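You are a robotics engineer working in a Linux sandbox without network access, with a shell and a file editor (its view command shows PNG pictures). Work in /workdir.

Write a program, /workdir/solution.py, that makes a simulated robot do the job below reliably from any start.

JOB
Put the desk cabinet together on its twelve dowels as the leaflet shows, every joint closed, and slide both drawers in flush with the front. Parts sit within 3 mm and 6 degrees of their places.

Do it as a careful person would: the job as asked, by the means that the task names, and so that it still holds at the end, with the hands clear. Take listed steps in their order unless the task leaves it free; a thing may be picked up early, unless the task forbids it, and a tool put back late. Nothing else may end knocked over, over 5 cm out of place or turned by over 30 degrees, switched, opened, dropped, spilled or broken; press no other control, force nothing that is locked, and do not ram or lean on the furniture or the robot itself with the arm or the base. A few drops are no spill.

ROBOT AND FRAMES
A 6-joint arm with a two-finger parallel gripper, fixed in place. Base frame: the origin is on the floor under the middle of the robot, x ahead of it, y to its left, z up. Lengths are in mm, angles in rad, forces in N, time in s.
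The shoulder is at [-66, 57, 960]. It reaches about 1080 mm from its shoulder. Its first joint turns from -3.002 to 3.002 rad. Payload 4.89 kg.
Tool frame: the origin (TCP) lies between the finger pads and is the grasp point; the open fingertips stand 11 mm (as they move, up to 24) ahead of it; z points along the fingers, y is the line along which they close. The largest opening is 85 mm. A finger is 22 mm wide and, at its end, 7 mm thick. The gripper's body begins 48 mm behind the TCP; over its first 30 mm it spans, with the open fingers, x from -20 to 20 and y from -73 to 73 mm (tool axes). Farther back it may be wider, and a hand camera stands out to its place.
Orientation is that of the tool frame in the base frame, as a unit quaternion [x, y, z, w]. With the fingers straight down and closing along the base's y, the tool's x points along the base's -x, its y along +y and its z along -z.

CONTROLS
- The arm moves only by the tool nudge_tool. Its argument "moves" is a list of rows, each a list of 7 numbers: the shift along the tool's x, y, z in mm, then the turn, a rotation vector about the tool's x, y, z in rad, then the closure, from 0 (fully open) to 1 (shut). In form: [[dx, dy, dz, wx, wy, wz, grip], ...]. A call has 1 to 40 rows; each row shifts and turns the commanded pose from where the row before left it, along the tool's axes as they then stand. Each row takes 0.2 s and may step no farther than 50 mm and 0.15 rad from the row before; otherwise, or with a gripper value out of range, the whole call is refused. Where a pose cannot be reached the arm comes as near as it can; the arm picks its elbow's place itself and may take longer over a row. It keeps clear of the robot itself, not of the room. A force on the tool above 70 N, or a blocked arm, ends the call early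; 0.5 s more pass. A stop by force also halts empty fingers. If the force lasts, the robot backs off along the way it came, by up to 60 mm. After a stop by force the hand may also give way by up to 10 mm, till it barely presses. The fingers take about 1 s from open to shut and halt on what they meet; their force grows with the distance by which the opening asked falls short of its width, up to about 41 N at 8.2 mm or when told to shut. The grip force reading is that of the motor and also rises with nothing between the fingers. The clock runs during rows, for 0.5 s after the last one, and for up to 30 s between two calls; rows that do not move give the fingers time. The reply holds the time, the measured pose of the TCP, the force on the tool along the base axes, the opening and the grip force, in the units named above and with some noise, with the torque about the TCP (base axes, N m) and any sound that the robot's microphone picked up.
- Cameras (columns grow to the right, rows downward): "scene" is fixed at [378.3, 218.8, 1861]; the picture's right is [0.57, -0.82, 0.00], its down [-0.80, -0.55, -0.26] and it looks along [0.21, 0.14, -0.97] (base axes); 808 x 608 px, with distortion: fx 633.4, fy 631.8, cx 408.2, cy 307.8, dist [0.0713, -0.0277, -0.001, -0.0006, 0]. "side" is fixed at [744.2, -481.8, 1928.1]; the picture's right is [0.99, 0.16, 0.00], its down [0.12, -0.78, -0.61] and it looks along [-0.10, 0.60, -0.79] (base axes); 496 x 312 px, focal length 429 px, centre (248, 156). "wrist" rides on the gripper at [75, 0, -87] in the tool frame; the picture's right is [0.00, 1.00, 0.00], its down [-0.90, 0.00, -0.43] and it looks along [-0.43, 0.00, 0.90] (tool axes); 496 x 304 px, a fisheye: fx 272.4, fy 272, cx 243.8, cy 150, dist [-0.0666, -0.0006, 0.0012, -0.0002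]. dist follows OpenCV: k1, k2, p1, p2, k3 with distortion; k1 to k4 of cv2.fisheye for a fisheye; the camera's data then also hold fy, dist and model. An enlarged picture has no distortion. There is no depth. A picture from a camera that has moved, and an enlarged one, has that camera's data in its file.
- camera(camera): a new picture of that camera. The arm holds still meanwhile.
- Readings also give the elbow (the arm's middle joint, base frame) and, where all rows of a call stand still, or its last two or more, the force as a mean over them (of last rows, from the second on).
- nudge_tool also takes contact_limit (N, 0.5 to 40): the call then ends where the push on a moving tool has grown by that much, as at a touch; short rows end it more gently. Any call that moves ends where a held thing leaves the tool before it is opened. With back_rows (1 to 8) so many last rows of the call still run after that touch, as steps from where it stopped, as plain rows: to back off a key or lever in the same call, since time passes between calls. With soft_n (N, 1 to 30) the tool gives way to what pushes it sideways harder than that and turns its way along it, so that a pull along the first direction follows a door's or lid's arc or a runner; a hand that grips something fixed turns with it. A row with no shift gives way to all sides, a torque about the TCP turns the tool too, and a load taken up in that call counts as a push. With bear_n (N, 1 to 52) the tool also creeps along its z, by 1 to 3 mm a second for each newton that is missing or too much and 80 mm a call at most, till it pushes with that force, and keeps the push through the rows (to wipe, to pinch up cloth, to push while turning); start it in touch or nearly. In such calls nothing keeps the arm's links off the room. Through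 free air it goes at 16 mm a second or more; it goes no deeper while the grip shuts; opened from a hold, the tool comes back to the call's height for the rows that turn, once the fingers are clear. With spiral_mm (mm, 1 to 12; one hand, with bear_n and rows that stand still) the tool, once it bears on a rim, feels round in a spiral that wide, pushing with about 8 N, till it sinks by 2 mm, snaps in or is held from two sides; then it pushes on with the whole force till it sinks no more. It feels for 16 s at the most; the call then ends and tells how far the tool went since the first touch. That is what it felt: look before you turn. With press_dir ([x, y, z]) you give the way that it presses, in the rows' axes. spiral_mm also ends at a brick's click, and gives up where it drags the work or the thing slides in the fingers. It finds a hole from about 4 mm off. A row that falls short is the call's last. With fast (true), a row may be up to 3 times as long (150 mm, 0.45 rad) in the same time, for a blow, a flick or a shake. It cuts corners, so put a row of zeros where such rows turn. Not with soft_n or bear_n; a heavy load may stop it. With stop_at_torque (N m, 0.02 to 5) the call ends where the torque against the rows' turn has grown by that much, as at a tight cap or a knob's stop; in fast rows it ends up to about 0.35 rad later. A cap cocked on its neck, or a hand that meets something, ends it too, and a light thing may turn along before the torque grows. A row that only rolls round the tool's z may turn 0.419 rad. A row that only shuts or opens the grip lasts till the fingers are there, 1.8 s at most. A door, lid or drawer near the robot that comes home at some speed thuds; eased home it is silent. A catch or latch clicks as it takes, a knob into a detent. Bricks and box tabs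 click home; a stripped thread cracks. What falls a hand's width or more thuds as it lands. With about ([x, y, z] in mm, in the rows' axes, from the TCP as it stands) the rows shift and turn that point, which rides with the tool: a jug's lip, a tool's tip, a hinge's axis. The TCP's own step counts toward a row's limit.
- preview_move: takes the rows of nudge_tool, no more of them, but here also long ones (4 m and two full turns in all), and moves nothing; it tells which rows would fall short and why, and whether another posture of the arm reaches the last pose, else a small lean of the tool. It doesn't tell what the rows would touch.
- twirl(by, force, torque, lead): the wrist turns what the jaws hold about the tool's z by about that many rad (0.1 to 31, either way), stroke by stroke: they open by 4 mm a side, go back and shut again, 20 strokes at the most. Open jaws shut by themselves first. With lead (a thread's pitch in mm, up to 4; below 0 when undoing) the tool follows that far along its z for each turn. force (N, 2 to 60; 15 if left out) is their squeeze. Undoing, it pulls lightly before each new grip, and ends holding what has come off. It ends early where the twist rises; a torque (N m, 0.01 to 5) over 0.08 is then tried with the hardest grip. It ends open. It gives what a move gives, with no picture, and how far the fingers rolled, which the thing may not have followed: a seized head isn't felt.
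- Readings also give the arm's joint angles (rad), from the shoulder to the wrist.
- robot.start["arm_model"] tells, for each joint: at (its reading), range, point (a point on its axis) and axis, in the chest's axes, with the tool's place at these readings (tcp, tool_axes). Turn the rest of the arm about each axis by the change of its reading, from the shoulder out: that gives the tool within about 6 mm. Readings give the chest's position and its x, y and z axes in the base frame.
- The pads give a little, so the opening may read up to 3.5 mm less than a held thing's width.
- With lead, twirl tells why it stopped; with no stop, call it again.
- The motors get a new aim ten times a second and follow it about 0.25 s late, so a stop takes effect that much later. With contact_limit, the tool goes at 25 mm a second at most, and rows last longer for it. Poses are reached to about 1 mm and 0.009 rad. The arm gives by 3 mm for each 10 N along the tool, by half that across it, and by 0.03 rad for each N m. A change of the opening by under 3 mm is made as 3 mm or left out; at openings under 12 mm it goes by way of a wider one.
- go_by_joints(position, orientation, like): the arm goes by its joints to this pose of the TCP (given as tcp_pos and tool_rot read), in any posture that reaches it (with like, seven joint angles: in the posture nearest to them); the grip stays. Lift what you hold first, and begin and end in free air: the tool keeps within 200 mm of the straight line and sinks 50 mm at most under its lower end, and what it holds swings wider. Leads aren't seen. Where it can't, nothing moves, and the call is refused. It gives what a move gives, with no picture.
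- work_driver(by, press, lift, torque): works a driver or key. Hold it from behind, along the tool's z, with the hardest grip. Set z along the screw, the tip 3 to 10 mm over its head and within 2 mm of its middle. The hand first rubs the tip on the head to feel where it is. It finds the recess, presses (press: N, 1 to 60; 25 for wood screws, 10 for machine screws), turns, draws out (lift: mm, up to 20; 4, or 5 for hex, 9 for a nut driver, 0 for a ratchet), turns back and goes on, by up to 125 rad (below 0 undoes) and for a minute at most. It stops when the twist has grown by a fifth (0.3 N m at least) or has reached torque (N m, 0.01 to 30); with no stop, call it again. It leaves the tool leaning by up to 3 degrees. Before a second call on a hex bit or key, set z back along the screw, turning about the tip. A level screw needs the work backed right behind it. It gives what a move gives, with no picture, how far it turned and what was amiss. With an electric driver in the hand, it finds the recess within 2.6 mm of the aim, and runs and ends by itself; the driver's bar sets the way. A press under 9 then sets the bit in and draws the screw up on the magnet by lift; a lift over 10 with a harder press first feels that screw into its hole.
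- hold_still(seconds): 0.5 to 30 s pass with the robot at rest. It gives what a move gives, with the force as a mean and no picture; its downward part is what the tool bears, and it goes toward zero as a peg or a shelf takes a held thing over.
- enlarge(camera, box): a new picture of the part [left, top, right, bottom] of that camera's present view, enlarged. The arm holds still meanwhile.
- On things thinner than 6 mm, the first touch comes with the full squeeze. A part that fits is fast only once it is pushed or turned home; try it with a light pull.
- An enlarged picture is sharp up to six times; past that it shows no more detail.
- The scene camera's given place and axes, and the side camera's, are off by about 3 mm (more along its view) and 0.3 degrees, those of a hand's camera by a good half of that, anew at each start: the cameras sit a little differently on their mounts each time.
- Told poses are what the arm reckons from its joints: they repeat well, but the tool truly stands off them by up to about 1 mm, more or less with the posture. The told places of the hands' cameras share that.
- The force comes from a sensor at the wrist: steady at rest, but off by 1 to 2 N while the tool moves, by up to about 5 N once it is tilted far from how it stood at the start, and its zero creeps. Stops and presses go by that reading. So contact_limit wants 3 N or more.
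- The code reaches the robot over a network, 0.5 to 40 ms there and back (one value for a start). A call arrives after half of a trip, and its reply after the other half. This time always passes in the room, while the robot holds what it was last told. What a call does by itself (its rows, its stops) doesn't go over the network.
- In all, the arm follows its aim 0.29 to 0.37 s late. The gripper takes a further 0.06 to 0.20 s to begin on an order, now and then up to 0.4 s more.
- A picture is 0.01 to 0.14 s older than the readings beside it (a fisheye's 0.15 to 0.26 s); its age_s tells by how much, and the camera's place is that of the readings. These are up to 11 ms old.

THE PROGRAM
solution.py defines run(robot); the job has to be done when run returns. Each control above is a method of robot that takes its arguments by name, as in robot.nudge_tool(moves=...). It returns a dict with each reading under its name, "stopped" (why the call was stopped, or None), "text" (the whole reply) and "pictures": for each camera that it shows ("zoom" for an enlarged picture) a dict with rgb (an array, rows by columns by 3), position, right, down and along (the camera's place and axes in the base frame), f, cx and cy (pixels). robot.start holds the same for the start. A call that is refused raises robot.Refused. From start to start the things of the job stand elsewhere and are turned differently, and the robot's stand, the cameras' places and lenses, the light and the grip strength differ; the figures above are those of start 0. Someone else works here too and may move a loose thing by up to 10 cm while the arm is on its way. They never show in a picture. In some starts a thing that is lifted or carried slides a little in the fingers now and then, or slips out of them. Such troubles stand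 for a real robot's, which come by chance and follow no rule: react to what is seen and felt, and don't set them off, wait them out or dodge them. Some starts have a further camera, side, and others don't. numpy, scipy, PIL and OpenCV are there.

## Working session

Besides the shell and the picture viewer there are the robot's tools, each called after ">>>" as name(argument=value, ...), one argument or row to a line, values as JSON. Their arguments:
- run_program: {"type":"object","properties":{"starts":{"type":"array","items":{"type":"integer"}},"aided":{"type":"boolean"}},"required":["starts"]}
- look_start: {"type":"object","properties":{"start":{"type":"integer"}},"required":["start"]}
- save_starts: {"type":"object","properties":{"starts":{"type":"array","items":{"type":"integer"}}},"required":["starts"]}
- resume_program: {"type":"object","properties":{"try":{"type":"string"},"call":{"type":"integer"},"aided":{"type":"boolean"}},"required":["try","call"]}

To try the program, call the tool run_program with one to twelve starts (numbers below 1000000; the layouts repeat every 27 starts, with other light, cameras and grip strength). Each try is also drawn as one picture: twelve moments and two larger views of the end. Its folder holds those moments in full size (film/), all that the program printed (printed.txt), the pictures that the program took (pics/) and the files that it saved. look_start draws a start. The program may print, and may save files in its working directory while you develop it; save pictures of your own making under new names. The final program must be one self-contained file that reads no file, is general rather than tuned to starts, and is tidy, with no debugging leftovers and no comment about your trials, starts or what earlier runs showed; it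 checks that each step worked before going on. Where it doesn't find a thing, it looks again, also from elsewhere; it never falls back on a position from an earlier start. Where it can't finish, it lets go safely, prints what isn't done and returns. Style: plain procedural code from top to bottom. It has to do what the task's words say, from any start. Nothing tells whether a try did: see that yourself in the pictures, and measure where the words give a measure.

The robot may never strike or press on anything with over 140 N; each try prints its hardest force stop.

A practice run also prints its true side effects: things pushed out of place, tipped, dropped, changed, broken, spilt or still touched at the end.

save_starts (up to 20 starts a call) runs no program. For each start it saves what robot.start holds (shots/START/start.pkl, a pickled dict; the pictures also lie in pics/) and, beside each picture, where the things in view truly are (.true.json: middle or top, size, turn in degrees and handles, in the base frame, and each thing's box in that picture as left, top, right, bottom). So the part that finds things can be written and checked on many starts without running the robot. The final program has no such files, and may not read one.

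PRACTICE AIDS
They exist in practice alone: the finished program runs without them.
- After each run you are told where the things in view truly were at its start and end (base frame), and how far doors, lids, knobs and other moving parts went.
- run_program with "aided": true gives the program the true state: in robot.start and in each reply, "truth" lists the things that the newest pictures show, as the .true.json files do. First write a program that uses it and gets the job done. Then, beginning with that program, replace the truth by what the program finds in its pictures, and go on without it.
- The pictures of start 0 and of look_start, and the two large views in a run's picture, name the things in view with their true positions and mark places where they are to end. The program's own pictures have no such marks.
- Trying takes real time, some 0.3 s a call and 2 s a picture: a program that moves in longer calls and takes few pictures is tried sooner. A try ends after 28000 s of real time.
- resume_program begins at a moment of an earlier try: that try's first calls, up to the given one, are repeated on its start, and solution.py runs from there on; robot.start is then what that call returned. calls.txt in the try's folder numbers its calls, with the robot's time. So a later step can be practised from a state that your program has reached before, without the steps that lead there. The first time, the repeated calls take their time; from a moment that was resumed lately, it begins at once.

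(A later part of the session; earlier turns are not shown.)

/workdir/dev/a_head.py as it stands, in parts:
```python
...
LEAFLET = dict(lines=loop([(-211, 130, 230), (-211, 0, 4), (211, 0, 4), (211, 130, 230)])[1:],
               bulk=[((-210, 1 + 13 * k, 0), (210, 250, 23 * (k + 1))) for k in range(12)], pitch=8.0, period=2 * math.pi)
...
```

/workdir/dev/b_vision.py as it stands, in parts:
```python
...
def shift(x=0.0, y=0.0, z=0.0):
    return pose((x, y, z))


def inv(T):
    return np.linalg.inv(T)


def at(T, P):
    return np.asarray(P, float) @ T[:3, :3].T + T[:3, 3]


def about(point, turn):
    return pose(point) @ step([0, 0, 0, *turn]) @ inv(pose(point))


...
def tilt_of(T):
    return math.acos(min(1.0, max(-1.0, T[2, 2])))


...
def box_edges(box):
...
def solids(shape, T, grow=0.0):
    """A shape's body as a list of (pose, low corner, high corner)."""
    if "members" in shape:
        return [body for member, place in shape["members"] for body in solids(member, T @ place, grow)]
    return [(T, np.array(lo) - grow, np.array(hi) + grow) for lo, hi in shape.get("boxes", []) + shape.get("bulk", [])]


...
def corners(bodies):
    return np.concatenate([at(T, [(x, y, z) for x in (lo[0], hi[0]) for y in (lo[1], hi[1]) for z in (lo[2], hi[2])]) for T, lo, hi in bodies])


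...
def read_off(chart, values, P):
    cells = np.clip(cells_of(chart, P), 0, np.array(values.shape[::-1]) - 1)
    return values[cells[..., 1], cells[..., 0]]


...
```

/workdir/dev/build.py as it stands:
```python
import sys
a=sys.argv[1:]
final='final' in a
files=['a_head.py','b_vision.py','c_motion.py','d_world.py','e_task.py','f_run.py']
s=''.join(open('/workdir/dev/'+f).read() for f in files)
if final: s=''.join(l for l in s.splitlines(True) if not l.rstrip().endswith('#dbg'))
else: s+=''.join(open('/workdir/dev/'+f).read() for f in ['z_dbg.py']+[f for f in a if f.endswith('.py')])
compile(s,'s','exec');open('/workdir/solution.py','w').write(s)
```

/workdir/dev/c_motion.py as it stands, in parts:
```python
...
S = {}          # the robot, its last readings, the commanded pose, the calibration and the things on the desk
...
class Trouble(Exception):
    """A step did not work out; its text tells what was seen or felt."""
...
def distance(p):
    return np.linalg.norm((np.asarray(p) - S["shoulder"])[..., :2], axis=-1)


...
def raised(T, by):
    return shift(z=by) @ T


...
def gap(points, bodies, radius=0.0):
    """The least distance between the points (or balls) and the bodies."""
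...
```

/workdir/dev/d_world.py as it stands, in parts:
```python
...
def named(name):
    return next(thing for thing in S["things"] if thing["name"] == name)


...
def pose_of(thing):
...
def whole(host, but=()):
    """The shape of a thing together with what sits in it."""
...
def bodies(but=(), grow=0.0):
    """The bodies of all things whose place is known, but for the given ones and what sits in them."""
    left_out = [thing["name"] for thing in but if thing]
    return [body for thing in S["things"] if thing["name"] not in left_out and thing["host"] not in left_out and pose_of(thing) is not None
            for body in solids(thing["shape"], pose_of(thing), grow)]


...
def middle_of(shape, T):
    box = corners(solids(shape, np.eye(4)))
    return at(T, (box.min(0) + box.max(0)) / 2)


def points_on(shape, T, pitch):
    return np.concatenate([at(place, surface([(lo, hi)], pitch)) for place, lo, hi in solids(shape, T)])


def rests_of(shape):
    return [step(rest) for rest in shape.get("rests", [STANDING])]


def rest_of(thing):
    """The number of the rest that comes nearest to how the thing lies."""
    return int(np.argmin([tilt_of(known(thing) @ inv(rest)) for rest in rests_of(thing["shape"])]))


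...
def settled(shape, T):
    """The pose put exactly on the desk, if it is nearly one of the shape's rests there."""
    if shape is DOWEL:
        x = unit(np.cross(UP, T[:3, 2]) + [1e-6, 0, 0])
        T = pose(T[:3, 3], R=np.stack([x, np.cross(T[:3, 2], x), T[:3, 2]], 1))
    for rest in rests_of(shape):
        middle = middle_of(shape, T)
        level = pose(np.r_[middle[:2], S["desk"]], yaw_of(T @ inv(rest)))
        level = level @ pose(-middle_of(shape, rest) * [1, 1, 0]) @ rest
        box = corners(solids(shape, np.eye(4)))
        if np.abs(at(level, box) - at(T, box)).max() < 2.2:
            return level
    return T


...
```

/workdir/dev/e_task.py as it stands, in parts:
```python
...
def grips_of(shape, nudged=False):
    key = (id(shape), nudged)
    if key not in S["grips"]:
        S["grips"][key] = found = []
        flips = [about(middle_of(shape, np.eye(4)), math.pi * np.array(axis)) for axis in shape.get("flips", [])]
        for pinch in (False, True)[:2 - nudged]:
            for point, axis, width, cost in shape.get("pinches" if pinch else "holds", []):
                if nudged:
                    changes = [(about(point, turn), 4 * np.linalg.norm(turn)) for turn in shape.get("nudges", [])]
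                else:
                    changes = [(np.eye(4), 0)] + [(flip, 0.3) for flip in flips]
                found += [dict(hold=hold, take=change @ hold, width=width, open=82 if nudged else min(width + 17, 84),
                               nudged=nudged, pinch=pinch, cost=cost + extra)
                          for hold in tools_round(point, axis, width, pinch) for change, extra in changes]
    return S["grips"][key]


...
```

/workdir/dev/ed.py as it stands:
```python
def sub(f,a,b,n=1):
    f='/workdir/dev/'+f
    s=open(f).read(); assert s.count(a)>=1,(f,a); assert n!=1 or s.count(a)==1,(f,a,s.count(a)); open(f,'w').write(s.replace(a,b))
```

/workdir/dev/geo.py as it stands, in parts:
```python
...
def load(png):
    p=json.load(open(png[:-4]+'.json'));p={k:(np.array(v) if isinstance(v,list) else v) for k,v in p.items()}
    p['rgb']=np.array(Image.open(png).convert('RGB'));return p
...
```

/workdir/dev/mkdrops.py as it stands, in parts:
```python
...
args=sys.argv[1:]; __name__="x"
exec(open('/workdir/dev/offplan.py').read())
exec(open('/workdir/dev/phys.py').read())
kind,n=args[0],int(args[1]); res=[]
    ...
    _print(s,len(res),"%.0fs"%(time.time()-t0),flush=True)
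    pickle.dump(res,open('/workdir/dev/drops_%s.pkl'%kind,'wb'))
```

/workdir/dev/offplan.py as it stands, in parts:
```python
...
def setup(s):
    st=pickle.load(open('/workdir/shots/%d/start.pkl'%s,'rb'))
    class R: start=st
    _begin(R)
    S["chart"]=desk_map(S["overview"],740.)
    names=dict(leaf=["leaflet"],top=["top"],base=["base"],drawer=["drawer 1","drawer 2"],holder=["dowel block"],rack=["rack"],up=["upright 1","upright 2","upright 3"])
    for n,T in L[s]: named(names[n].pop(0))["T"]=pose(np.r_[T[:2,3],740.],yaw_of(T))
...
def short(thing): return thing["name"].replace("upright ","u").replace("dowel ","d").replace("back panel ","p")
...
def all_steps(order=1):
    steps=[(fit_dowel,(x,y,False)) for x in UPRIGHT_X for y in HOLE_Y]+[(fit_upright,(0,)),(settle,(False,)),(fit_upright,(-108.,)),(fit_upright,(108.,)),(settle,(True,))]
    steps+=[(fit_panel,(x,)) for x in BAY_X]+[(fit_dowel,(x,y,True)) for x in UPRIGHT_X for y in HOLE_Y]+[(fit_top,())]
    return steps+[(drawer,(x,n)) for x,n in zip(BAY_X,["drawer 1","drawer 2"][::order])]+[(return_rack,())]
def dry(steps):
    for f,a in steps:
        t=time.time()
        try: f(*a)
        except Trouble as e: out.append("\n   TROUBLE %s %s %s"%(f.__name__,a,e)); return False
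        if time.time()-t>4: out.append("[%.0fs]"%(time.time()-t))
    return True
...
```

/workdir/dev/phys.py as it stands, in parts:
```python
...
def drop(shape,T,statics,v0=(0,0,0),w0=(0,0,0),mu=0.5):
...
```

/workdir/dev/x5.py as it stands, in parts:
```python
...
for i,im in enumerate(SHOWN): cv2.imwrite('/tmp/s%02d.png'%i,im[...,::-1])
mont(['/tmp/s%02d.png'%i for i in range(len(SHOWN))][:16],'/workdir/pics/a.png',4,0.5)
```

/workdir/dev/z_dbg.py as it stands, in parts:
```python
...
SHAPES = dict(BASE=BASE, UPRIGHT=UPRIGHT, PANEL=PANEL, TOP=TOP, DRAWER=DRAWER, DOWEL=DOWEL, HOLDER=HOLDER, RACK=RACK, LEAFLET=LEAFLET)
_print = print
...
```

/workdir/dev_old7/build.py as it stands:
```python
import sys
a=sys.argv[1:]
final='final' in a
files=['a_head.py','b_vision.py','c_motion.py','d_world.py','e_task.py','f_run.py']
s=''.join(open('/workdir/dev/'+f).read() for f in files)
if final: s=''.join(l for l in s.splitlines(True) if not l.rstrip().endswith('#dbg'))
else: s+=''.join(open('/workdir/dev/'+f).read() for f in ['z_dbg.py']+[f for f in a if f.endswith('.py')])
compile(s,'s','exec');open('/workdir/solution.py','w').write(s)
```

```bash
cd /workdir/dev; cat > offland.py <<'E'
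"""offland.py KIND [indices]: runs the planner on the landings in drops_KIND.pkl"""
import sys,copy
args=sys.argv[1:]; __name__="x"
exec(open('/workdir/dev/offplan.py').read())
exec(open('/workdir/dev/phys.py').read())
kind=args[0]; res=pickle.load(open('/workdir/dev/drops_%s.pkl'%kind,'rb'))
def statics(thing): return [b for t in S["things"] if t is not thing and t["shape"] is not LEAFLET and pose_of(t) is not None for b in solids(t["shape"],pose_of(t))]+[(shift(z=740),np.array([0.,-800,-80]),np.array([1500.,1300,0]))]
def redrop(thing):
    T=thing["T"]; st=statics(thing)
    for up in range(0,40,2):
        if gap(points_on(thing["shape"],raised(T,up),5),st)>-0.5: break
    thing["T"]=settled(thing["shape"],drop(thing["shape"],raised(T,up),st))
def lose(thing,why,meant=None):
    redrop(thing); out.append("[%s %s to %s]"%(short(thing),why,where(thing))); return Trouble(why)
def tip_out(thing,tray): out.append("TIP OUT "+tray["name"]); raise Trouble("tip")
def where(thing):
    T=thing["T"]; r=rest_of(thing); pts=points_on(thing["shape"],T,5)
    on=[t["name"] for t in S["things"] if t is not thing and not t["host"] and t["T"] is not None and gap(pts,solids(whole(t),t["T"]))<2.5]
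    return "rest%d tilt%d z%d r%d %s"%(r,math.degrees(tilt_of(T@inv(rests_of(thing["shape"])[r]))),middle_of(thing["shape"],T)[2]-740,distance(T[:3,3]),on)
def restore(c):
    global out
    out=[]
    if S.get("layout")!=c["start"]: setup(c["start"]); S["layout"]=c["start"]
    S["things"]=[dict(t,shape=SHAPES[t["shape"]]) for t in copy.deepcopy(c["state"]["things"])]; S["places"]=dict(c["state"]["places"])
    thing=named(c["name"]); thing.update(host=None,T=settled(thing["shape"],c["T"])); return thing
if len(args)<2 or args[1]!="lib":
  bad=[]
  todo=range(int(args[1][0]),len(res),2) if len(args)==2 and args[1].endswith("%") else list(map(int,args[1:])) or range(len(res))
  for i in todo:
    c=res[i]; thing=restore(c); w=where(thing); t0=time.time()
    steps=all_steps(1); todo_=[steps[c["step"]]]+([steps[12]] if kind=="PANEL" and c["step"]==11 else [])
    ok=dry(todo_)
    if not ok: bad.append(i)
    if not ok or len(args)>2: _print(i,"start",c["start"],"step",c["step"],w,"|"," ".join(out).replace("\n",""),"%.0fs"%(time.time()-t0),flush=True)
  _print("bad",len(bad),"of",len(todo),*bad)
E
(timeout 570 python3 offland.py UPRIGHT > /tmp/u.txt 2>&1 &) ; timeout 570 python3 offland.py PANEL | cut -c1-250; cat /tmp/u.txt | cut -c1-250
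```

```text
0 start 0 step 11 rest0 tilt90 z1 r738 [] | drawer 1(0 r8) -> desk r868 rest0 lean 0; rack(0 r7) -> desk r816 rest0 lean 0; drawer 1(0 r8) -> desk r868 rest0 lean 0; drawer 1(0 r8) -> desk r868 rest0 lean 0; drawer 1(0 r8) -> desk r868 rest0 lean 0; 
5 start 0 step 12 rest2 tilt33 z20 r804 ['drawer 1'] |    TROUBLE fit_panel (54.0,) no way was found to take the back panel 1 3s
8 start 1 step 11 rest0 tilt90 z1 r807 [] | rack(0 r7) -> desk r792 rest0 lean 0; drawer 2(0 r8) -> desk r862 rest0 lean 0; rack(0 r7) -> desk r773 rest0 lean 0; rack(0 r8) -> desk r773 rest0 lean 0; rack(0 r8) -> desk r773 rest0 lean 0; rack(0 r8) -
11 start 1 step 11 rest0 tilt89 z1 r797 [] | rack(0 r7) -> desk r794 rest0 lean 0; drawer 2(0 r8) -> desk r869 rest0 lean 0; drawer 2(0 r8) -> desk r869 rest0 lean 0; drawer 2(0 r8) -> desk r869 rest0 lean 0; drawer 2(0 r8) -> desk r869 rest0 lean 0;
14 start 1 step 12 rest2 tilt19 z13 r918 ['rack'] | rack(0 r7) -> desk r773 rest0 lean 0;    TROUBLE fit_panel (54.0,) no way was found to take the back panel 1 2s
15 start 1 step 12 rest2 tilt19 z13 r932 ['rack'] | rack(0 r7) -> desk r773 rest0 lean 0;    TROUBLE fit_panel (54.0,) no way was found to take the back panel 1 1s
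16 start 2 step 11 rest2 tilt0 z2 r762 [] | p1(0 r8) rack(0 r8) -> desk r788 rest0 lean 0; p2(40p r5) -> rack lean 50; p2(0 r8) p2(0 r8) p2(0 r8) p2(0 r8) p2(0 r8) p2(0 r8)    TROUBLE fit_panel (54.0,) no way was found to take the back panel 2 32s
17 start 2 step 11 rest0 tilt89 z1 r699 [] | rack(0 r7) -> desk r780 rest0 lean 0; drawer 1(0 r8) -> desk r788 rest0 lean 0; rack(0 r7) -> desk r840 rest0 lean 0; rack(0 r7) -> desk r840 rest0 lean 0; rack(0 r7) -> desk r840 rest0 lean 0; rack(0 r7) 
22 start 2 step 12 rest1 tilt89 z1 r799 [] | rack(0 r8) -> desk r772 rest0 lean 0; drawer 1(0 r8) -> desk r862 rest0 lean 0; drawer 1(0 r8) -> desk r862 rest0 lean 0; drawer 1(0 r8) -> desk r862 rest0 lean 0; drawer 1(0 r8) -> desk r862 rest0 lean 0;
23 start 2 step 12 rest0 tilt90 z1 r821 [] | rack(0 r8) -> desk r781 rest0 lean 0; rack(0 r8) -> desk r864 rest0 lean 0; rack(0 r8) -> desk r781 rest0 lean 0; rack(0 r8) -> desk r864 rest0 lean 0; rack(0 r8) -> desk r781 rest0 lean 0; rack(0 r8) -> d
24 start 3 step 11 rest0 tilt90 z1 r917 [] | p1(10 r8) -> base lean 10; rack(0 r6) -> desk r708 rest0 lean 0; drawer 2(20 r8) -> desk r871 rest0 lean 20; drawer 2(0 r8) -> desk r871 rest0 lean 0; drawer 2(0 r8) -> desk r871 rest0 lean 0; drawer 2(0 r
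27 start 3 step 11 rest0 tilt61 z53 r669 ['base'] | rack(0 r8) -> desk r789 rest0 lean 0; top(0 r8) -> desk r860 rest0 lean 0; drawer 1(0 r8) -> desk r878 rest0 lean 0; drawer 1(0 r8) -> desk r878 rest0 lean 0; drawer 1(0 r8) -> desk r878 rest0 lean 
28 start 3 step 12 rest1 tilt89 z23 r925 ['rack'] |    TROUBLE fit_panel (54.0,) no way was found to take the back panel 1 0s
29 start 3 step 12 rest2 tilt0 z2 r814 [] | rack(0 r8) -> desk r786 rest0 lean 0;    TROUBLE fit_panel (54.0,) no way was found to take the back panel 1 3s
31 start 3 step 12 rest2 tilt0 z2 r822 [] | rack(0 r8) -> desk r786 rest0 lean 0;    TROUBLE fit_panel (54.0,) no way was found to take the back panel 1 4s
35 start 4 step 11 rest0 tilt90 z1 r652 [] | p1(0 r8) drawer 2(0 r8) -> desk r772 rest0 lean 0; drawer 2(0 r8) -> desk r772 rest0 lean 0; drawer 2(0 r8) -> desk r772 rest0 lean 0; drawer 2(0 r8) -> desk r772 rest0 lean 0; drawer 2(0 r8) -> desk r772 
39 start 4 step 12 rest1 tilt89 z22 r815 ['base'] |    TROUBLE fit_panel (54.0,) no way was found to take the back panel 1 1s
44 start 5 step 12 rest1 tilt89 z1 r739 [] | rack(10 r8) -> desk r784 rest0 lean 10; rack(20 r3) -> desk r822 rest0 lean 20; rack(0 r7) -> desk r822 rest0 lean 0; rack(0 r7) -> desk r822 rest0 lean 0; rack(0 r7) -> desk r822 rest0 lean 0; rack(0 r7) 
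45 start 5 step 12 rest1 tilt47 z53 r640 ['base'] | rack(0 r7) -> desk r796 rest0 lean 0;    TROUBLE fit_panel (54.0,) no way was found to take the back panel 1 5s
49 start 6 step 11 rest1 tilt89 z1 r778 [] | p1(0 r8) rack(0 r8) -> desk r792 rest0 lean 0; drawer 2(0 r8) -> desk r717 rest0 lean 0; drawer 1(30 r8) -> desk r862 rest0 lean 30; rack(0 r8) -> desk r821 rest0 lean 0; rack(0 r8) -> desk r821 rest0 lean
51 start 6 step 11 rest0 tilt90 z1 r807 [] | p1(0 r8) rack(0 r8) -> desk r779 rest0 lean 0; drawer 1(30 r8) -> desk r871 rest0 lean 30; drawer 1(0 r8) -> desk r871 rest0 lean 0; drawer 1(0 r8) -> desk r871 rest0 lean 0; drawer 1(0 r8) -> desk r871 re
52 start 6 step 12 rest0 tilt89 z1 r764 [] | rack(0 r8) -> desk r794 rest0 lean 0; drawer 2(0 r8) -> desk r871 rest0 lean 0; drawer 2(0 r8) -> desk r871 rest0 lean 0; drawer 2(0 r8) -> desk r871 rest0 lean 0; drawer 2(0 r8) -> desk r871 rest0 lean 0;
53 start 6 step 12 rest0 tilt89 z82 r755 ['base'] | rack(0 r7) -> desk r792 rest0 lean 0; rack(0 r7) -> desk r820 rest0 lean 0; rack(0 r8) -> desk r820 rest0 lean 0; rack(0 r8) -> desk r820 rest0 lean 0; rack(0 r8) -> desk r820 rest0 lean 0; rack(0 r
54 start 6 step 12 rest1 tilt89 z1 r815 [] | rack(0 r8) -> desk r779 rest0 lean 0; drawer 2(0 r8) -> desk r862 rest0 lean 0; drawer 2(0 r8) -> desk r862 rest0 lean 0; drawer 2(0 r8) -> desk r862 rest0 lean 0; drawer 2(0 r8) -> desk r862 rest0 lean 0;
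58 start 7 step 11 rest0 tilt90 z1 r852 [] | p1(10 r8) -> base lean 10; rack(20 r8) -> desk r769 rest0 lean 20; rack(0 r8) -> desk r750 rest0 lean 0; rack(0 r8) -> desk r750 rest0 lean 0; rack(0 r8) -> desk r750 rest0 lean 0; rack(0 r8) -> desk r750 
59 start 7 step 11 rest1 tilt89 z1 r862 [] | rack(20 r8) -> desk r784 rest0 lean 20; drawer 2(10 r8) -> desk r860 rest0 lean 10; rack(0 r7) -> desk r767 rest0 lean 0; rack(0 r7) -> desk r767 rest0 lean 0; rack(0 r7) -> desk r767 rest0 lean 0; rack(0 
61 start 7 step 12 rest2 tilt33 z20 r844 ['drawer 2'] | rack(20 r8) -> desk r782 rest0 lean 20;    TROUBLE fit_panel (54.0,) no way was found to take the back panel 1 4s
62 start 7 step 12 rest1 tilt89 z1 r866 [] | rack(20 r8) -> desk r780 rest0 lean 20; drawer 2(10 r8) -> desk r849 rest0 lean 10; drawer 1(30 r7) -> desk r716 rest0 lean 30; rack(0 r8) -> desk r820 rest0 lean 0; rack(0 r8) -> desk r820 rest0 lean 0; r
79 start 9 step 12 rest0 tilt90 z1 r816 [] | rack(0 r8) -> desk r728 rest0 lean 0; drawer 1(10 r8) -> desk r860 rest0 lean 10; drawer 1(0 r8) -> desk r860 rest0 lean 0; drawer 1(0 r8) -> desk r860 rest0 lean 0; drawer 1(0 r8) -> desk r860 rest0 lean 
81 start 10 step 11 rest0 tilt89 z1 r797 ['rack'] | p1(0 r8) rack(0 r7) -> desk r879 rest0 lean 0; rack(0 r8) -> desk r665 rest0 lean 0; drawer 2(0 r8) -> desk r843 rest0 lean 0; drawer 2(0 r8) -> desk r843 rest0 lean 0; drawer 2(0 r8) -> desk r843 r
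82 start 10 step 11 rest2 tilt0 z2 r716 [] |    TROUBLE fit_panel (-54.0,) no way was found to take the back panel 2 3s
86 start 10 step 12 rest2 tilt20 z13 r890 ['rack'] |    TROUBLE fit_panel (54.0,) no way was found to take the back panel 1 1s
87 start 10 step 12 rest0 tilt89 z1 r796 ['rack'] | rack(0 r7) -> desk r879 rest0 lean 0; rack(0 r8) -> desk r780 rest0 lean 0; rack(0 r8) -> desk r800 rest0 lean 0; rack(0 r8) -> desk r800 rest0 lean 0; rack(0 r8) -> desk r800 rest0 lean 0; rack(0 r
95 start 11 step 12 rest0 tilt90 z1 r760 [] | rack(0 r8) -> desk r760 rest0 lean 0; rack(0 r8) -> desk r800 rest0 lean 0; rack(0 r8) -> desk r800 rest0 lean 0; rack(0 r8) -> desk r800 rest0 lean 0; rack(0 r8) -> desk r800 rest0 lean 0; rack(0 r8) -> 
98 start 12 step 11 rest2 tilt0 z23 r918 ['rack'] | p1(40 r8) -> base lean 40;    TROUBLE fit_panel (54.0,) no way was found to take the back panel 2 0s
102 start 12 step 12 rest0 tilt41 z40 r796 ['base'] | rack(10 r8) -> desk r788 rest0 lean 10; drawer 1(0 r8) -> desk r860 rest0 lean 0; drawer 1(0 r8) -> desk r860 rest0 lean 0; drawer 1(0 r8) -> desk r860 rest0 lean 0; drawer 1(0 r8) -> desk r860 re
109 start 13 step 12 rest0 tilt90 z1 r810 [] | rack(20 r8) -> desk r781 rest0 lean 20; drawer 2(0 r8) -> desk r880 rest0 lean 0; drawer 2(0 r8) -> desk r880 rest0 lean 0; drawer 2(0 r8) -> desk r880 rest0 lean 0; drawer 2(0 r8) -> desk r880 rest0 lea
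111 start 13 step 12 rest1 tilt99 z16 r1019 ['rack'] |    TROUBLE fit_panel (54.0,) no way was found to take the back panel 1 0s
bad 38 of 112 0 5 8 11 14 15 16 17 22 23 24 27 28 29 31 35 39 44 45 49 51 52 53 54 58 59 61 62 79 81 82 86 87 95 98 102 109 111
2 start 0 step 6 rest0 tilt89 z41 r823 ['base'] | drawer 1(0 r8) -> desk r680 rest0 lean 0; drawer 1(0 r8) -> desk r680 rest0 lean 0; drawer 1(0 r8) -> desk r680 rest0 lean 0; drawer 1(0 r8) -> desk r680 rest0 lean 0; drawer 1(0 r8) -> desk r680 rest
9 start 1 step 6 rest2 tilt24 z21 r725 ['base', 'upright 2'] |    TROUBLE fit_upright (0,) no way was found to take the upright 1 3s
11 start 1 step 6 rest1 tilt89 z29 r785 ['base', 'upright 2'] | u2(0 r8) -> desk r715 rest0 lean 0; drawer 2(0 r8) -> desk r869 rest0 lean 0; drawer 2(0 r8) -> desk r869 rest0 lean 0; drawer 2(0 r8) -> desk r869 rest0 lean 0; drawer 2(0 r8) -> desk r
12 start 1 step 8 rest1 tilt79 z22 r731 ['base'] | drawer 2(0 r8) -> desk r862 rest0 lean 0; drawer 2(0 r8) -> desk r862 rest0 lean 0; drawer 2(0 r8) -> desk r862 rest0 lean 0; drawer 2(0 r8) -> desk r862 rest0 lean 0; drawer 2(0 r8) -> desk r862 res
17 start 1 step 9 rest1 tilt90 z29 r824 ['base'] | [u3 was shoved to rest0 tilt89 z8 r695 []] drawer 2(0 r8) -> desk r848 rest0 lean 0; drawer 2(0 r8) -> desk r848 rest0 lean 0; drawer 2(0 r8) -> desk r848 rest0 lean 0; drawer 2(0 r8) -> desk r848 re
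18 start 2 step 6 rest0 tilt89 z8 r712 ['base'] | u3(0 r8) -> desk r800 rest0 lean 0; u3(0 r8) -> desk r800 rest0 lean 0; u3(0 r8) -> desk r800 rest0 lean 0; u3(0 r8) -> desk r800 rest0 lean 0; u3(0 r8) -> desk r800 rest0 lean 0; u3(0 r8) -> desk r80
19 start 2 step 6 rest0 tilt89 z42 r703 ['base'] | drawer 1(0 r8) -> desk r788 rest0 lean 0; drawer 1(0 r8) -> desk r788 rest0 lean 0; drawer 1(0 r8) -> desk r788 rest0 lean 0; drawer 1(0 r8) -> desk r788 rest0 lean 0; drawer 1(0 r8) -> desk r788 res
20 start 2 step 6 rest0 tilt64 z33 r731 ['base'] | drawer 1(0 r8) -> desk r788 rest0 lean 0; u3(0 r8) -> desk r800 rest0 lean 0; u3(0 r8) -> desk r800 rest0 lean 0; u3(0 r8) -> desk r800 rest0 lean 0; u3(0 r8) -> desk r800 rest0 lean 0; u3(0 r8) -> d
21 start 2 step 8 rest0 tilt64 z41 r646 ['base'] | drawer 1(0 r8) -> desk r841 rest0 lean 0; drawer 1(0 r8) -> desk r841 rest0 lean 0; drawer 1(0 r8) -> desk r841 rest0 lean 0; drawer 1(0 r8) -> desk r841 rest0 lean 0; drawer 1(0 r8) -> desk r841 res
22 start 2 step 8 rest0 tilt89 z8 r716 [] | drawer 1(0 r8) -> desk r841 rest0 lean 0; drawer 1(0 r8) -> desk r841 rest0 lean 0; drawer 1(0 r8) -> desk r841 rest0 lean 0; drawer 1(0 r8) -> desk r841 rest0 lean 0; drawer 1(0 r8) -> desk r841 rest0 lean
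24 start 2 step 9 rest0 tilt89 z8 r933 ['drawer 2'] | [u1 was shoved to rest0 tilt89 z8 r786 []] drawer 1(0 r8) -> desk r788 rest0 lean 0; rack(0 r7) -> desk r864 rest0 lean 0; rack(0 r7) -> desk r864 rest0 lean 0; rack(0 r7) -> desk r864 rest0 lean 
30 start 3 step 8 rest0 tilt89 z29 r645 ['base'] | drawer 1(0 r8) -> desk r855 rest0 lean 0; drawer 1(0 r8) -> desk r855 rest0 lean 0; drawer 1(0 r8) -> desk r855 rest0 lean 0; drawer 1(0 r8) -> desk r855 rest0 lean 0; drawer 1(0 r8) -> desk r855 res
33 start 3 step 9 rest1 tilt89 z8 r813 [] | rack(10 r3) -> desk r861 rest0 lean 10; rack(0 r7) -> desk r861 rest0 lean 0; rack(0 r7) -> desk r861 rest0 lean 0; rack(0 r7) -> desk r861 rest0 lean 0; rack(0 r7) -> desk r861 rest0 lean 0; rack(0 r7) -> 
36 start 4 step 6 rest0 tilt71 z39 r792 ['base'] |    TROUBLE fit_upright (0,) no way was found to take the upright 1 2s
38 start 4 step 6 rest0 tilt71 z39 r793 ['base'] |    TROUBLE fit_upright (0,) no way was found to take the upright 1 2s
40 start 4 step 8 rest0 tilt89 z8 r826 [] | [u3 was shoved to rest0 tilt89 z8 r758 ['top']] [u3 was shoved to rest0 tilt90 z8 r653 []] top(0 r8) -> desk r871 rest0 lean 0; top(0 r8) -> desk r871 rest0 lean 0; top(0 r8) -> desk r871 rest0 lean 0; top(
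48 start 5 step 8 rest0 tilt66 z35 r840 ['base', 'drawer 1'] | drawer 1(10 r8) -> desk r820 rest0 lean 10; drawer 1(0 r8) -> desk r820 rest0 lean 0; drawer 1(0 r8) -> desk r820 rest0 lean 0; drawer 1(0 r8) -> desk r820 rest0 lean 0; drawer 1(0 r8) ->
55 start 6 step 6 rest0 tilt89 z8 r707 [] | u2(0 r8) -> desk r734 rest0 lean 0; u2(0 r8) -> desk r734 rest0 lean 0; u2(0 r8) -> desk r734 rest0 lean 0; u2(0 r8) -> desk r734 rest0 lean 0; u2(0 r8) -> desk r734 rest0 lean 0; u2(0 r8) -> desk r734 rest
59 start 6 step 8 rest0 tilt62 z58 r872 ['base', 'drawer 2'] | drawer 2(0 r8) -> desk r879 rest0 lean 0; drawer 2(0 r8) -> desk r879 rest0 lean 0; drawer 2(0 r8) -> desk r879 rest0 lean 0; drawer 2(0 r8) -> desk r879 rest0 lean 0; drawer 2(0 r8) -> d
61 start 6 step 9 rest0 tilt89 z8 r796 [] | drawer 2(0 r8) -> desk r859 rest0 lean 0; drawer 2(0 r8) -> desk r859 rest0 lean 0; drawer 2(0 r8) -> desk r859 rest0 lean 0; drawer 2(0 r8) -> desk r859 rest0 lean 0; drawer 2(0 r8) -> desk r859 rest0 lean
70 start 7 step 9 rest0 tilt89 z8 r848 [] | rack(20 r5) -> desk r864 rest0 lean 20; rack(0 r7) -> desk r864 rest0 lean 0; rack(0 r7) -> desk r864 rest0 lean 0; rack(0 r7) -> desk r864 rest0 lean 0; rack(0 r7) -> desk r864 rest0 lean 0; rack(0 r7) -> 
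77 start 8 step 8 rest0 tilt69 z18 r813 ['base'] | [u2 was shoved to rest0 tilt90 z8 r816 []] top(0 r8) -> desk r788 rest0 lean 0; top(0 r8) -> desk r788 rest0 lean 0; top(0 r8) -> desk r788 rest0 lean 0; top(0 r8) -> desk r788 rest0 lean 0; top(0 r8
79 start 8 step 9 rest0 tilt90 z40 r747 ['drawer 2'] | drawer 2(0 r8) -> desk r879 rest0 lean 0; drawer 2(0 r8) -> desk r879 rest0 lean 0; drawer 2(0 r8) -> desk r879 rest0 lean 0; drawer 2(0 r8) -> desk r879 rest0 lean 0; drawer 2(0 r8) -> desk r879
83 start 9 step 6 rest0 tilt23 z44 r729 ['base', 'upright 3'] |    TROUBLE fit_upright (0,) no way was found to take the upright 1 6s
93 start 10 step 8 rest0 tilt89 z29 r816 ['base'] | [u1 was shoved to rest0 tilt89 z29 r783 ['base']] [u1 was shoved to rest0 tilt90 z8 r643 []] drawer 2(0 r8) -> desk r825 rest0 lean 0; drawer 2(0 r8) -> desk r825 rest0 lean 0; drawer 2(0 r8) -> des
98 start 10 step 9 rest1 tilt90 z29 r743 ['base'] | [u2 was shoved to rest0 tilt89 z8 r606 []] drawer 2(0 r8) -> desk r825 rest0 lean 0; drawer 2(0 r8) -> desk r825 rest0 lean 0; drawer 2(0 r8) -> desk r825 rest0 lean 0; drawer 2(0 r8) -> desk r825 r
100 start 11 step 6 rest1 tilt89 z39 r709 ['base'] |    TROUBLE fit_upright (0,) no way was found to take the upright 1 2s
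102 start 11 step 8 rest0 tilt103 z32 r582 ['base'] | drawer 2(0 r8) -> desk r707 rest0 lean 0; drawer 2(0 r8) -> desk r707 rest0 lean 0; drawer 2(0 r8) -> desk r707 rest0 lean 0; drawer 2(0 r8) -> desk r707 rest0 lean 0; drawer 2(0 r8) -> desk r707 
103 start 11 step 8 rest2 tilt21 z40 r626 ['base'] |    TROUBLE fit_upright (-108.0,) no way was found to take the upright 2 4s
108 start 12 step 6 rest0 tilt75 z23 r744 ['base'] | u1(0 r8) -> desk r820 rest0 lean 0; u1(0 r8) -> desk r820 rest0 lean 0; u1(0 r8) -> desk r820 rest0 lean 0; u1(0 r8) -> desk r820 rest0 lean 0; u1(0 r8) -> desk r820 rest0 lean 0; u1(0 r8) -> desk 
111 start 12 step 8 rest0 tilt69 z21 r742 ['base'] | u2(0 r8) -> desk r861 rest0 lean 0; u2(0 r8) -> desk r861 rest0 lean 0; u2(0 r8) -> desk r861 rest0 lean 0; u2(0 r8) -> desk r861 rest0 lean 0; u2(0 r8) -> desk r861 rest0 lean 0; u2(0 r8) -> desk 
113 start 12 step 8 rest0 tilt70 z35 r613 ['base'] | drawer 1(0 r8) -> desk r793 rest0 lean 0; drawer 1(0 r8) -> desk r793 rest0 lean 0; drawer 1(0 r8) -> desk r793 rest0 lean 0; drawer 1(0 r8) -> desk r793 rest0 lean 0; drawer 1(0 r8) -> desk r793 r
117 start 13 step 6 rest0 tilt69 z39 r761 ['base'] |    TROUBLE fit_upright (0,) no way was found to take the upright 3 1s
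121 start 13 step 8 rest2 tilt0 z29 r764 ['base'] |    TROUBLE fit_upright (-108.0,) no way was found to take the upright 1 5s
123 start 13 step 9 rest1 tilt89 z29 r811 ['base'] |    TROUBLE fit_upright (108.0,) no way was found to take the upright 2 2s
bad 35 of 126 2 9 11 12 17 18 19 20 21 22 24 30 33 36 38 40 48 55 59 61 70 77 79 83 93 98 100 102 103 108 111 113 117 121 123
```

```bash
cd /workdir; python3 - <<'E'
exec(open('/workdir/dev/ed.py').read())
sub('d_world.py','''    """The pose put exactly on the desk, if it is nearly one of the shape's rests there."""
''','''    """The pose flipped to come nearest to one of the shape's rests, and put exactly on the desk if it is nearly there."""
    T = min((T @ flip for flip in [np.eye(4)] + flips_of(shape)), key=lambda T: min(tilt_of(T @ inv(rest)) for rest in rests_of(shape)))
''')
sub('d_world.py','''def rest_of(thing):
''','''def flips_of(shape):
    return [about(middle_of(shape, np.eye(4)), math.pi * np.array(axis)) for axis in shape.get("flips", [])]


def rest_of(thing):
''')
sub('e_task.py','''        flips = [about(middle_of(shape, np.eye(4)), math.pi * np.array(axis)) for axis in shape.get("flips", [])]
''','')
sub('e_task.py','''for flip in flips]''','''for flip in flips_of(shape)]''')
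sub('offland.py','''" ".join(out).replace("\\n",""),''','''re.sub(r"TROUBLE.*?\\) ","X ",re.sub(r" -> desk r\\d+ rest0 lean \\d+;","|"," ".join(out).replace("\\n",""))).replace("no way was found to take","noway")[-110:],''')
sub('offland.py','import sys,copy','import sys,copy,re')
E
python3 dev/build.py; cd dev; (timeout 570 python3 offland.py UPRIGHT > /tmp/u.txt 2>&1 &) ; timeout 570 python3 offland.py PANEL | cut -c1-200; cat /tmp/u.txt | cut -c1-200
```

```text
5 start 0 step 12 rest2 tilt33 z20 r804 ['drawer 1'] |    X noway the back panel 1 4s
14 start 1 step 12 rest2 tilt19 z13 r949 ['rack'] | rack(0 r7)|    X noway the back panel 1 2s
15 start 1 step 12 rest2 tilt19 z13 r989 ['rack'] | rack(0 r7)|    X noway the back panel 1 1s
16 start 2 step 11 rest2 tilt0 z2 r762 [] |  p2(40p r5) -> rack lean 50; p2(0 r8) p2(0 r8) p2(0 r8) p2(0 r8) p2(0 r8) p2(0 r8)    X noway the back panel 2 35s
28 start 3 step 12 rest2 tilt0 z23 r898 ['rack'] |    X noway the back panel 1 0s
29 start 3 step 12 rest2 tilt0 z2 r814 [] | rack(0 r8)|    X noway the back panel 1 4s
31 start 3 step 12 rest2 tilt0 z2 r822 [] | rack(0 r8)|    X noway the back panel 1 4s
39 start 4 step 12 rest2 tilt0 z22 r815 ['base'] |    X noway the back panel 1 4s
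45 start 5 step 12 rest2 tilt42 z53 r615 ['base'] | rack(0 r7)|    X noway the back panel 1 6s
61 start 7 step 12 rest2 tilt33 z20 r844 ['drawer 2'] | rack(20 r8)|    X noway the back panel 1 4s
82 start 10 step 11 rest2 tilt0 z2 r716 [] |    X noway the back panel 2 4s
86 start 10 step 12 rest2 tilt20 z13 r947 ['rack'] |    X noway the back panel 1 1s
98 start 12 step 11 rest2 tilt0 z23 r918 ['rack'] | p1(40 r8) -> base lean 40;    X noway the back panel 2 0s
102 start 12 step 12 rest0 tilt41 z40 r796 ['base'] | )| drawer 1(0 r8)| drawer 1(0 r8)| drawer 1(0 r8)| drawer 1(0 r8)| drawer 1(0 r8)|    X noway the back panel 1 43s
109 start 13 step 12 rest2 tilt0 z2 r743 [] | ack(0 r8)| rack(0 r8)| rack(0 r8)| rack(0 r8)| rack(0 r8)| rack(0 r8)| rack(0 r8)|    X noway the back panel 1 32s
111 start 13 step 12 rest2 tilt16 z16 r1030 ['rack'] |    X noway the back panel 1 0s
bad 16 of 112 5 14 15 16 28 29 31 39 45 61 82 86 98 102 109 111
9 start 1 step 6 rest2 tilt24 z21 r725 ['base', 'upright 2'] |    X noway the upright 1 4s
36 start 4 step 6 rest2 tilt18 z39 r738 ['base'] |    X noway the upright 1 5s
38 start 4 step 6 rest2 tilt18 z39 r737 ['base'] |    X noway the upright 1 6s
83 start 9 step 6 rest0 tilt23 z44 r729 ['base', 'upright 3'] |    X noway the upright 1 6s
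103 start 11 step 8 rest2 tilt21 z40 r626 ['base'] |    X noway the upright 2 4s
117 start 13 step 6 rest2 tilt20 z39 r797 ['base'] |    X noway the upright 3 5s
121 start 13 step 8 rest2 tilt0 z29 r764 ['base'] |    X noway the upright 1 5s
123 start 13 step 9 rest2 tilt0 z29 r799 ['base'] |    X noway the upright 2 4s
bad 8 of 126 9 36 38 83 103 117 121 123
```

```bash
cd /workdir/dev; cat > drawland.py <<'E'
import sys
a=sys.argv[1:]; sys.argv=["x",a[0],"lib"]
exec(open('/workdir/dev/offland.py').read())
ims=[]
for i in map(int,a[1:]):
    thing=restore(res[i]); m=middle_of(thing["shape"],thing["T"]); k=0.62
    im=np.full((372,372,3),255,np.uint8)
    px=lambda P: np.round(np.stack([186-(P[...,1]-m[1])*k,186-(P[...,0]-m[0])*k],-1)).astype(np.int32)
    v,u=np.mgrid[0:372,0:372]; W=np.stack([m[0]+(186-v)/k,m[1]+(186-u)/k,0*u],-1)
    im[read_off(S["chart"],S["chart"]["desk"],W)]=(200,230,200)
    for r in (800,900): im[np.abs(distance(W)-r)<1]=(150,150,150)
    for b in sorted(bodies([thing]),key=lambda b:corners([b])[:,2].max()):
        g=int(max(40,220-1.6*(corners([b])[:,2].max()-740))); cv2.fillConvexPoly(im,cv2.convexHull(px(corners([b]))),(g,g,g))
    for T,lo,hi in solids(thing["shape"],thing["T"]):
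        for e in box_edges((lo,hi)):
            P=at(T,np.array(e)); z=P[:,2].mean()-740; cv2.line(im,*map(tuple,px(P).tolist()),(0,0,255) if z>m[2]-740 else (255,0,0),1)
    cv2.putText(im,"%d %s"%(i,where(thing)),(2,14),0,0.42,(0,0,0),1); ims.append(im)
while len(ims)%4: ims.append(ims[0]*0)
cv2.imwrite('/workdir/pics/a.png',np.vstack([np.hstack(ims[j:j+4]) for j in range(0,len(ims),4)]))
E
python3 drawland.py PANEL 5 14 16 28 29 39 45 61 82 86 98 102 109 111
```

```text
(no output)
```

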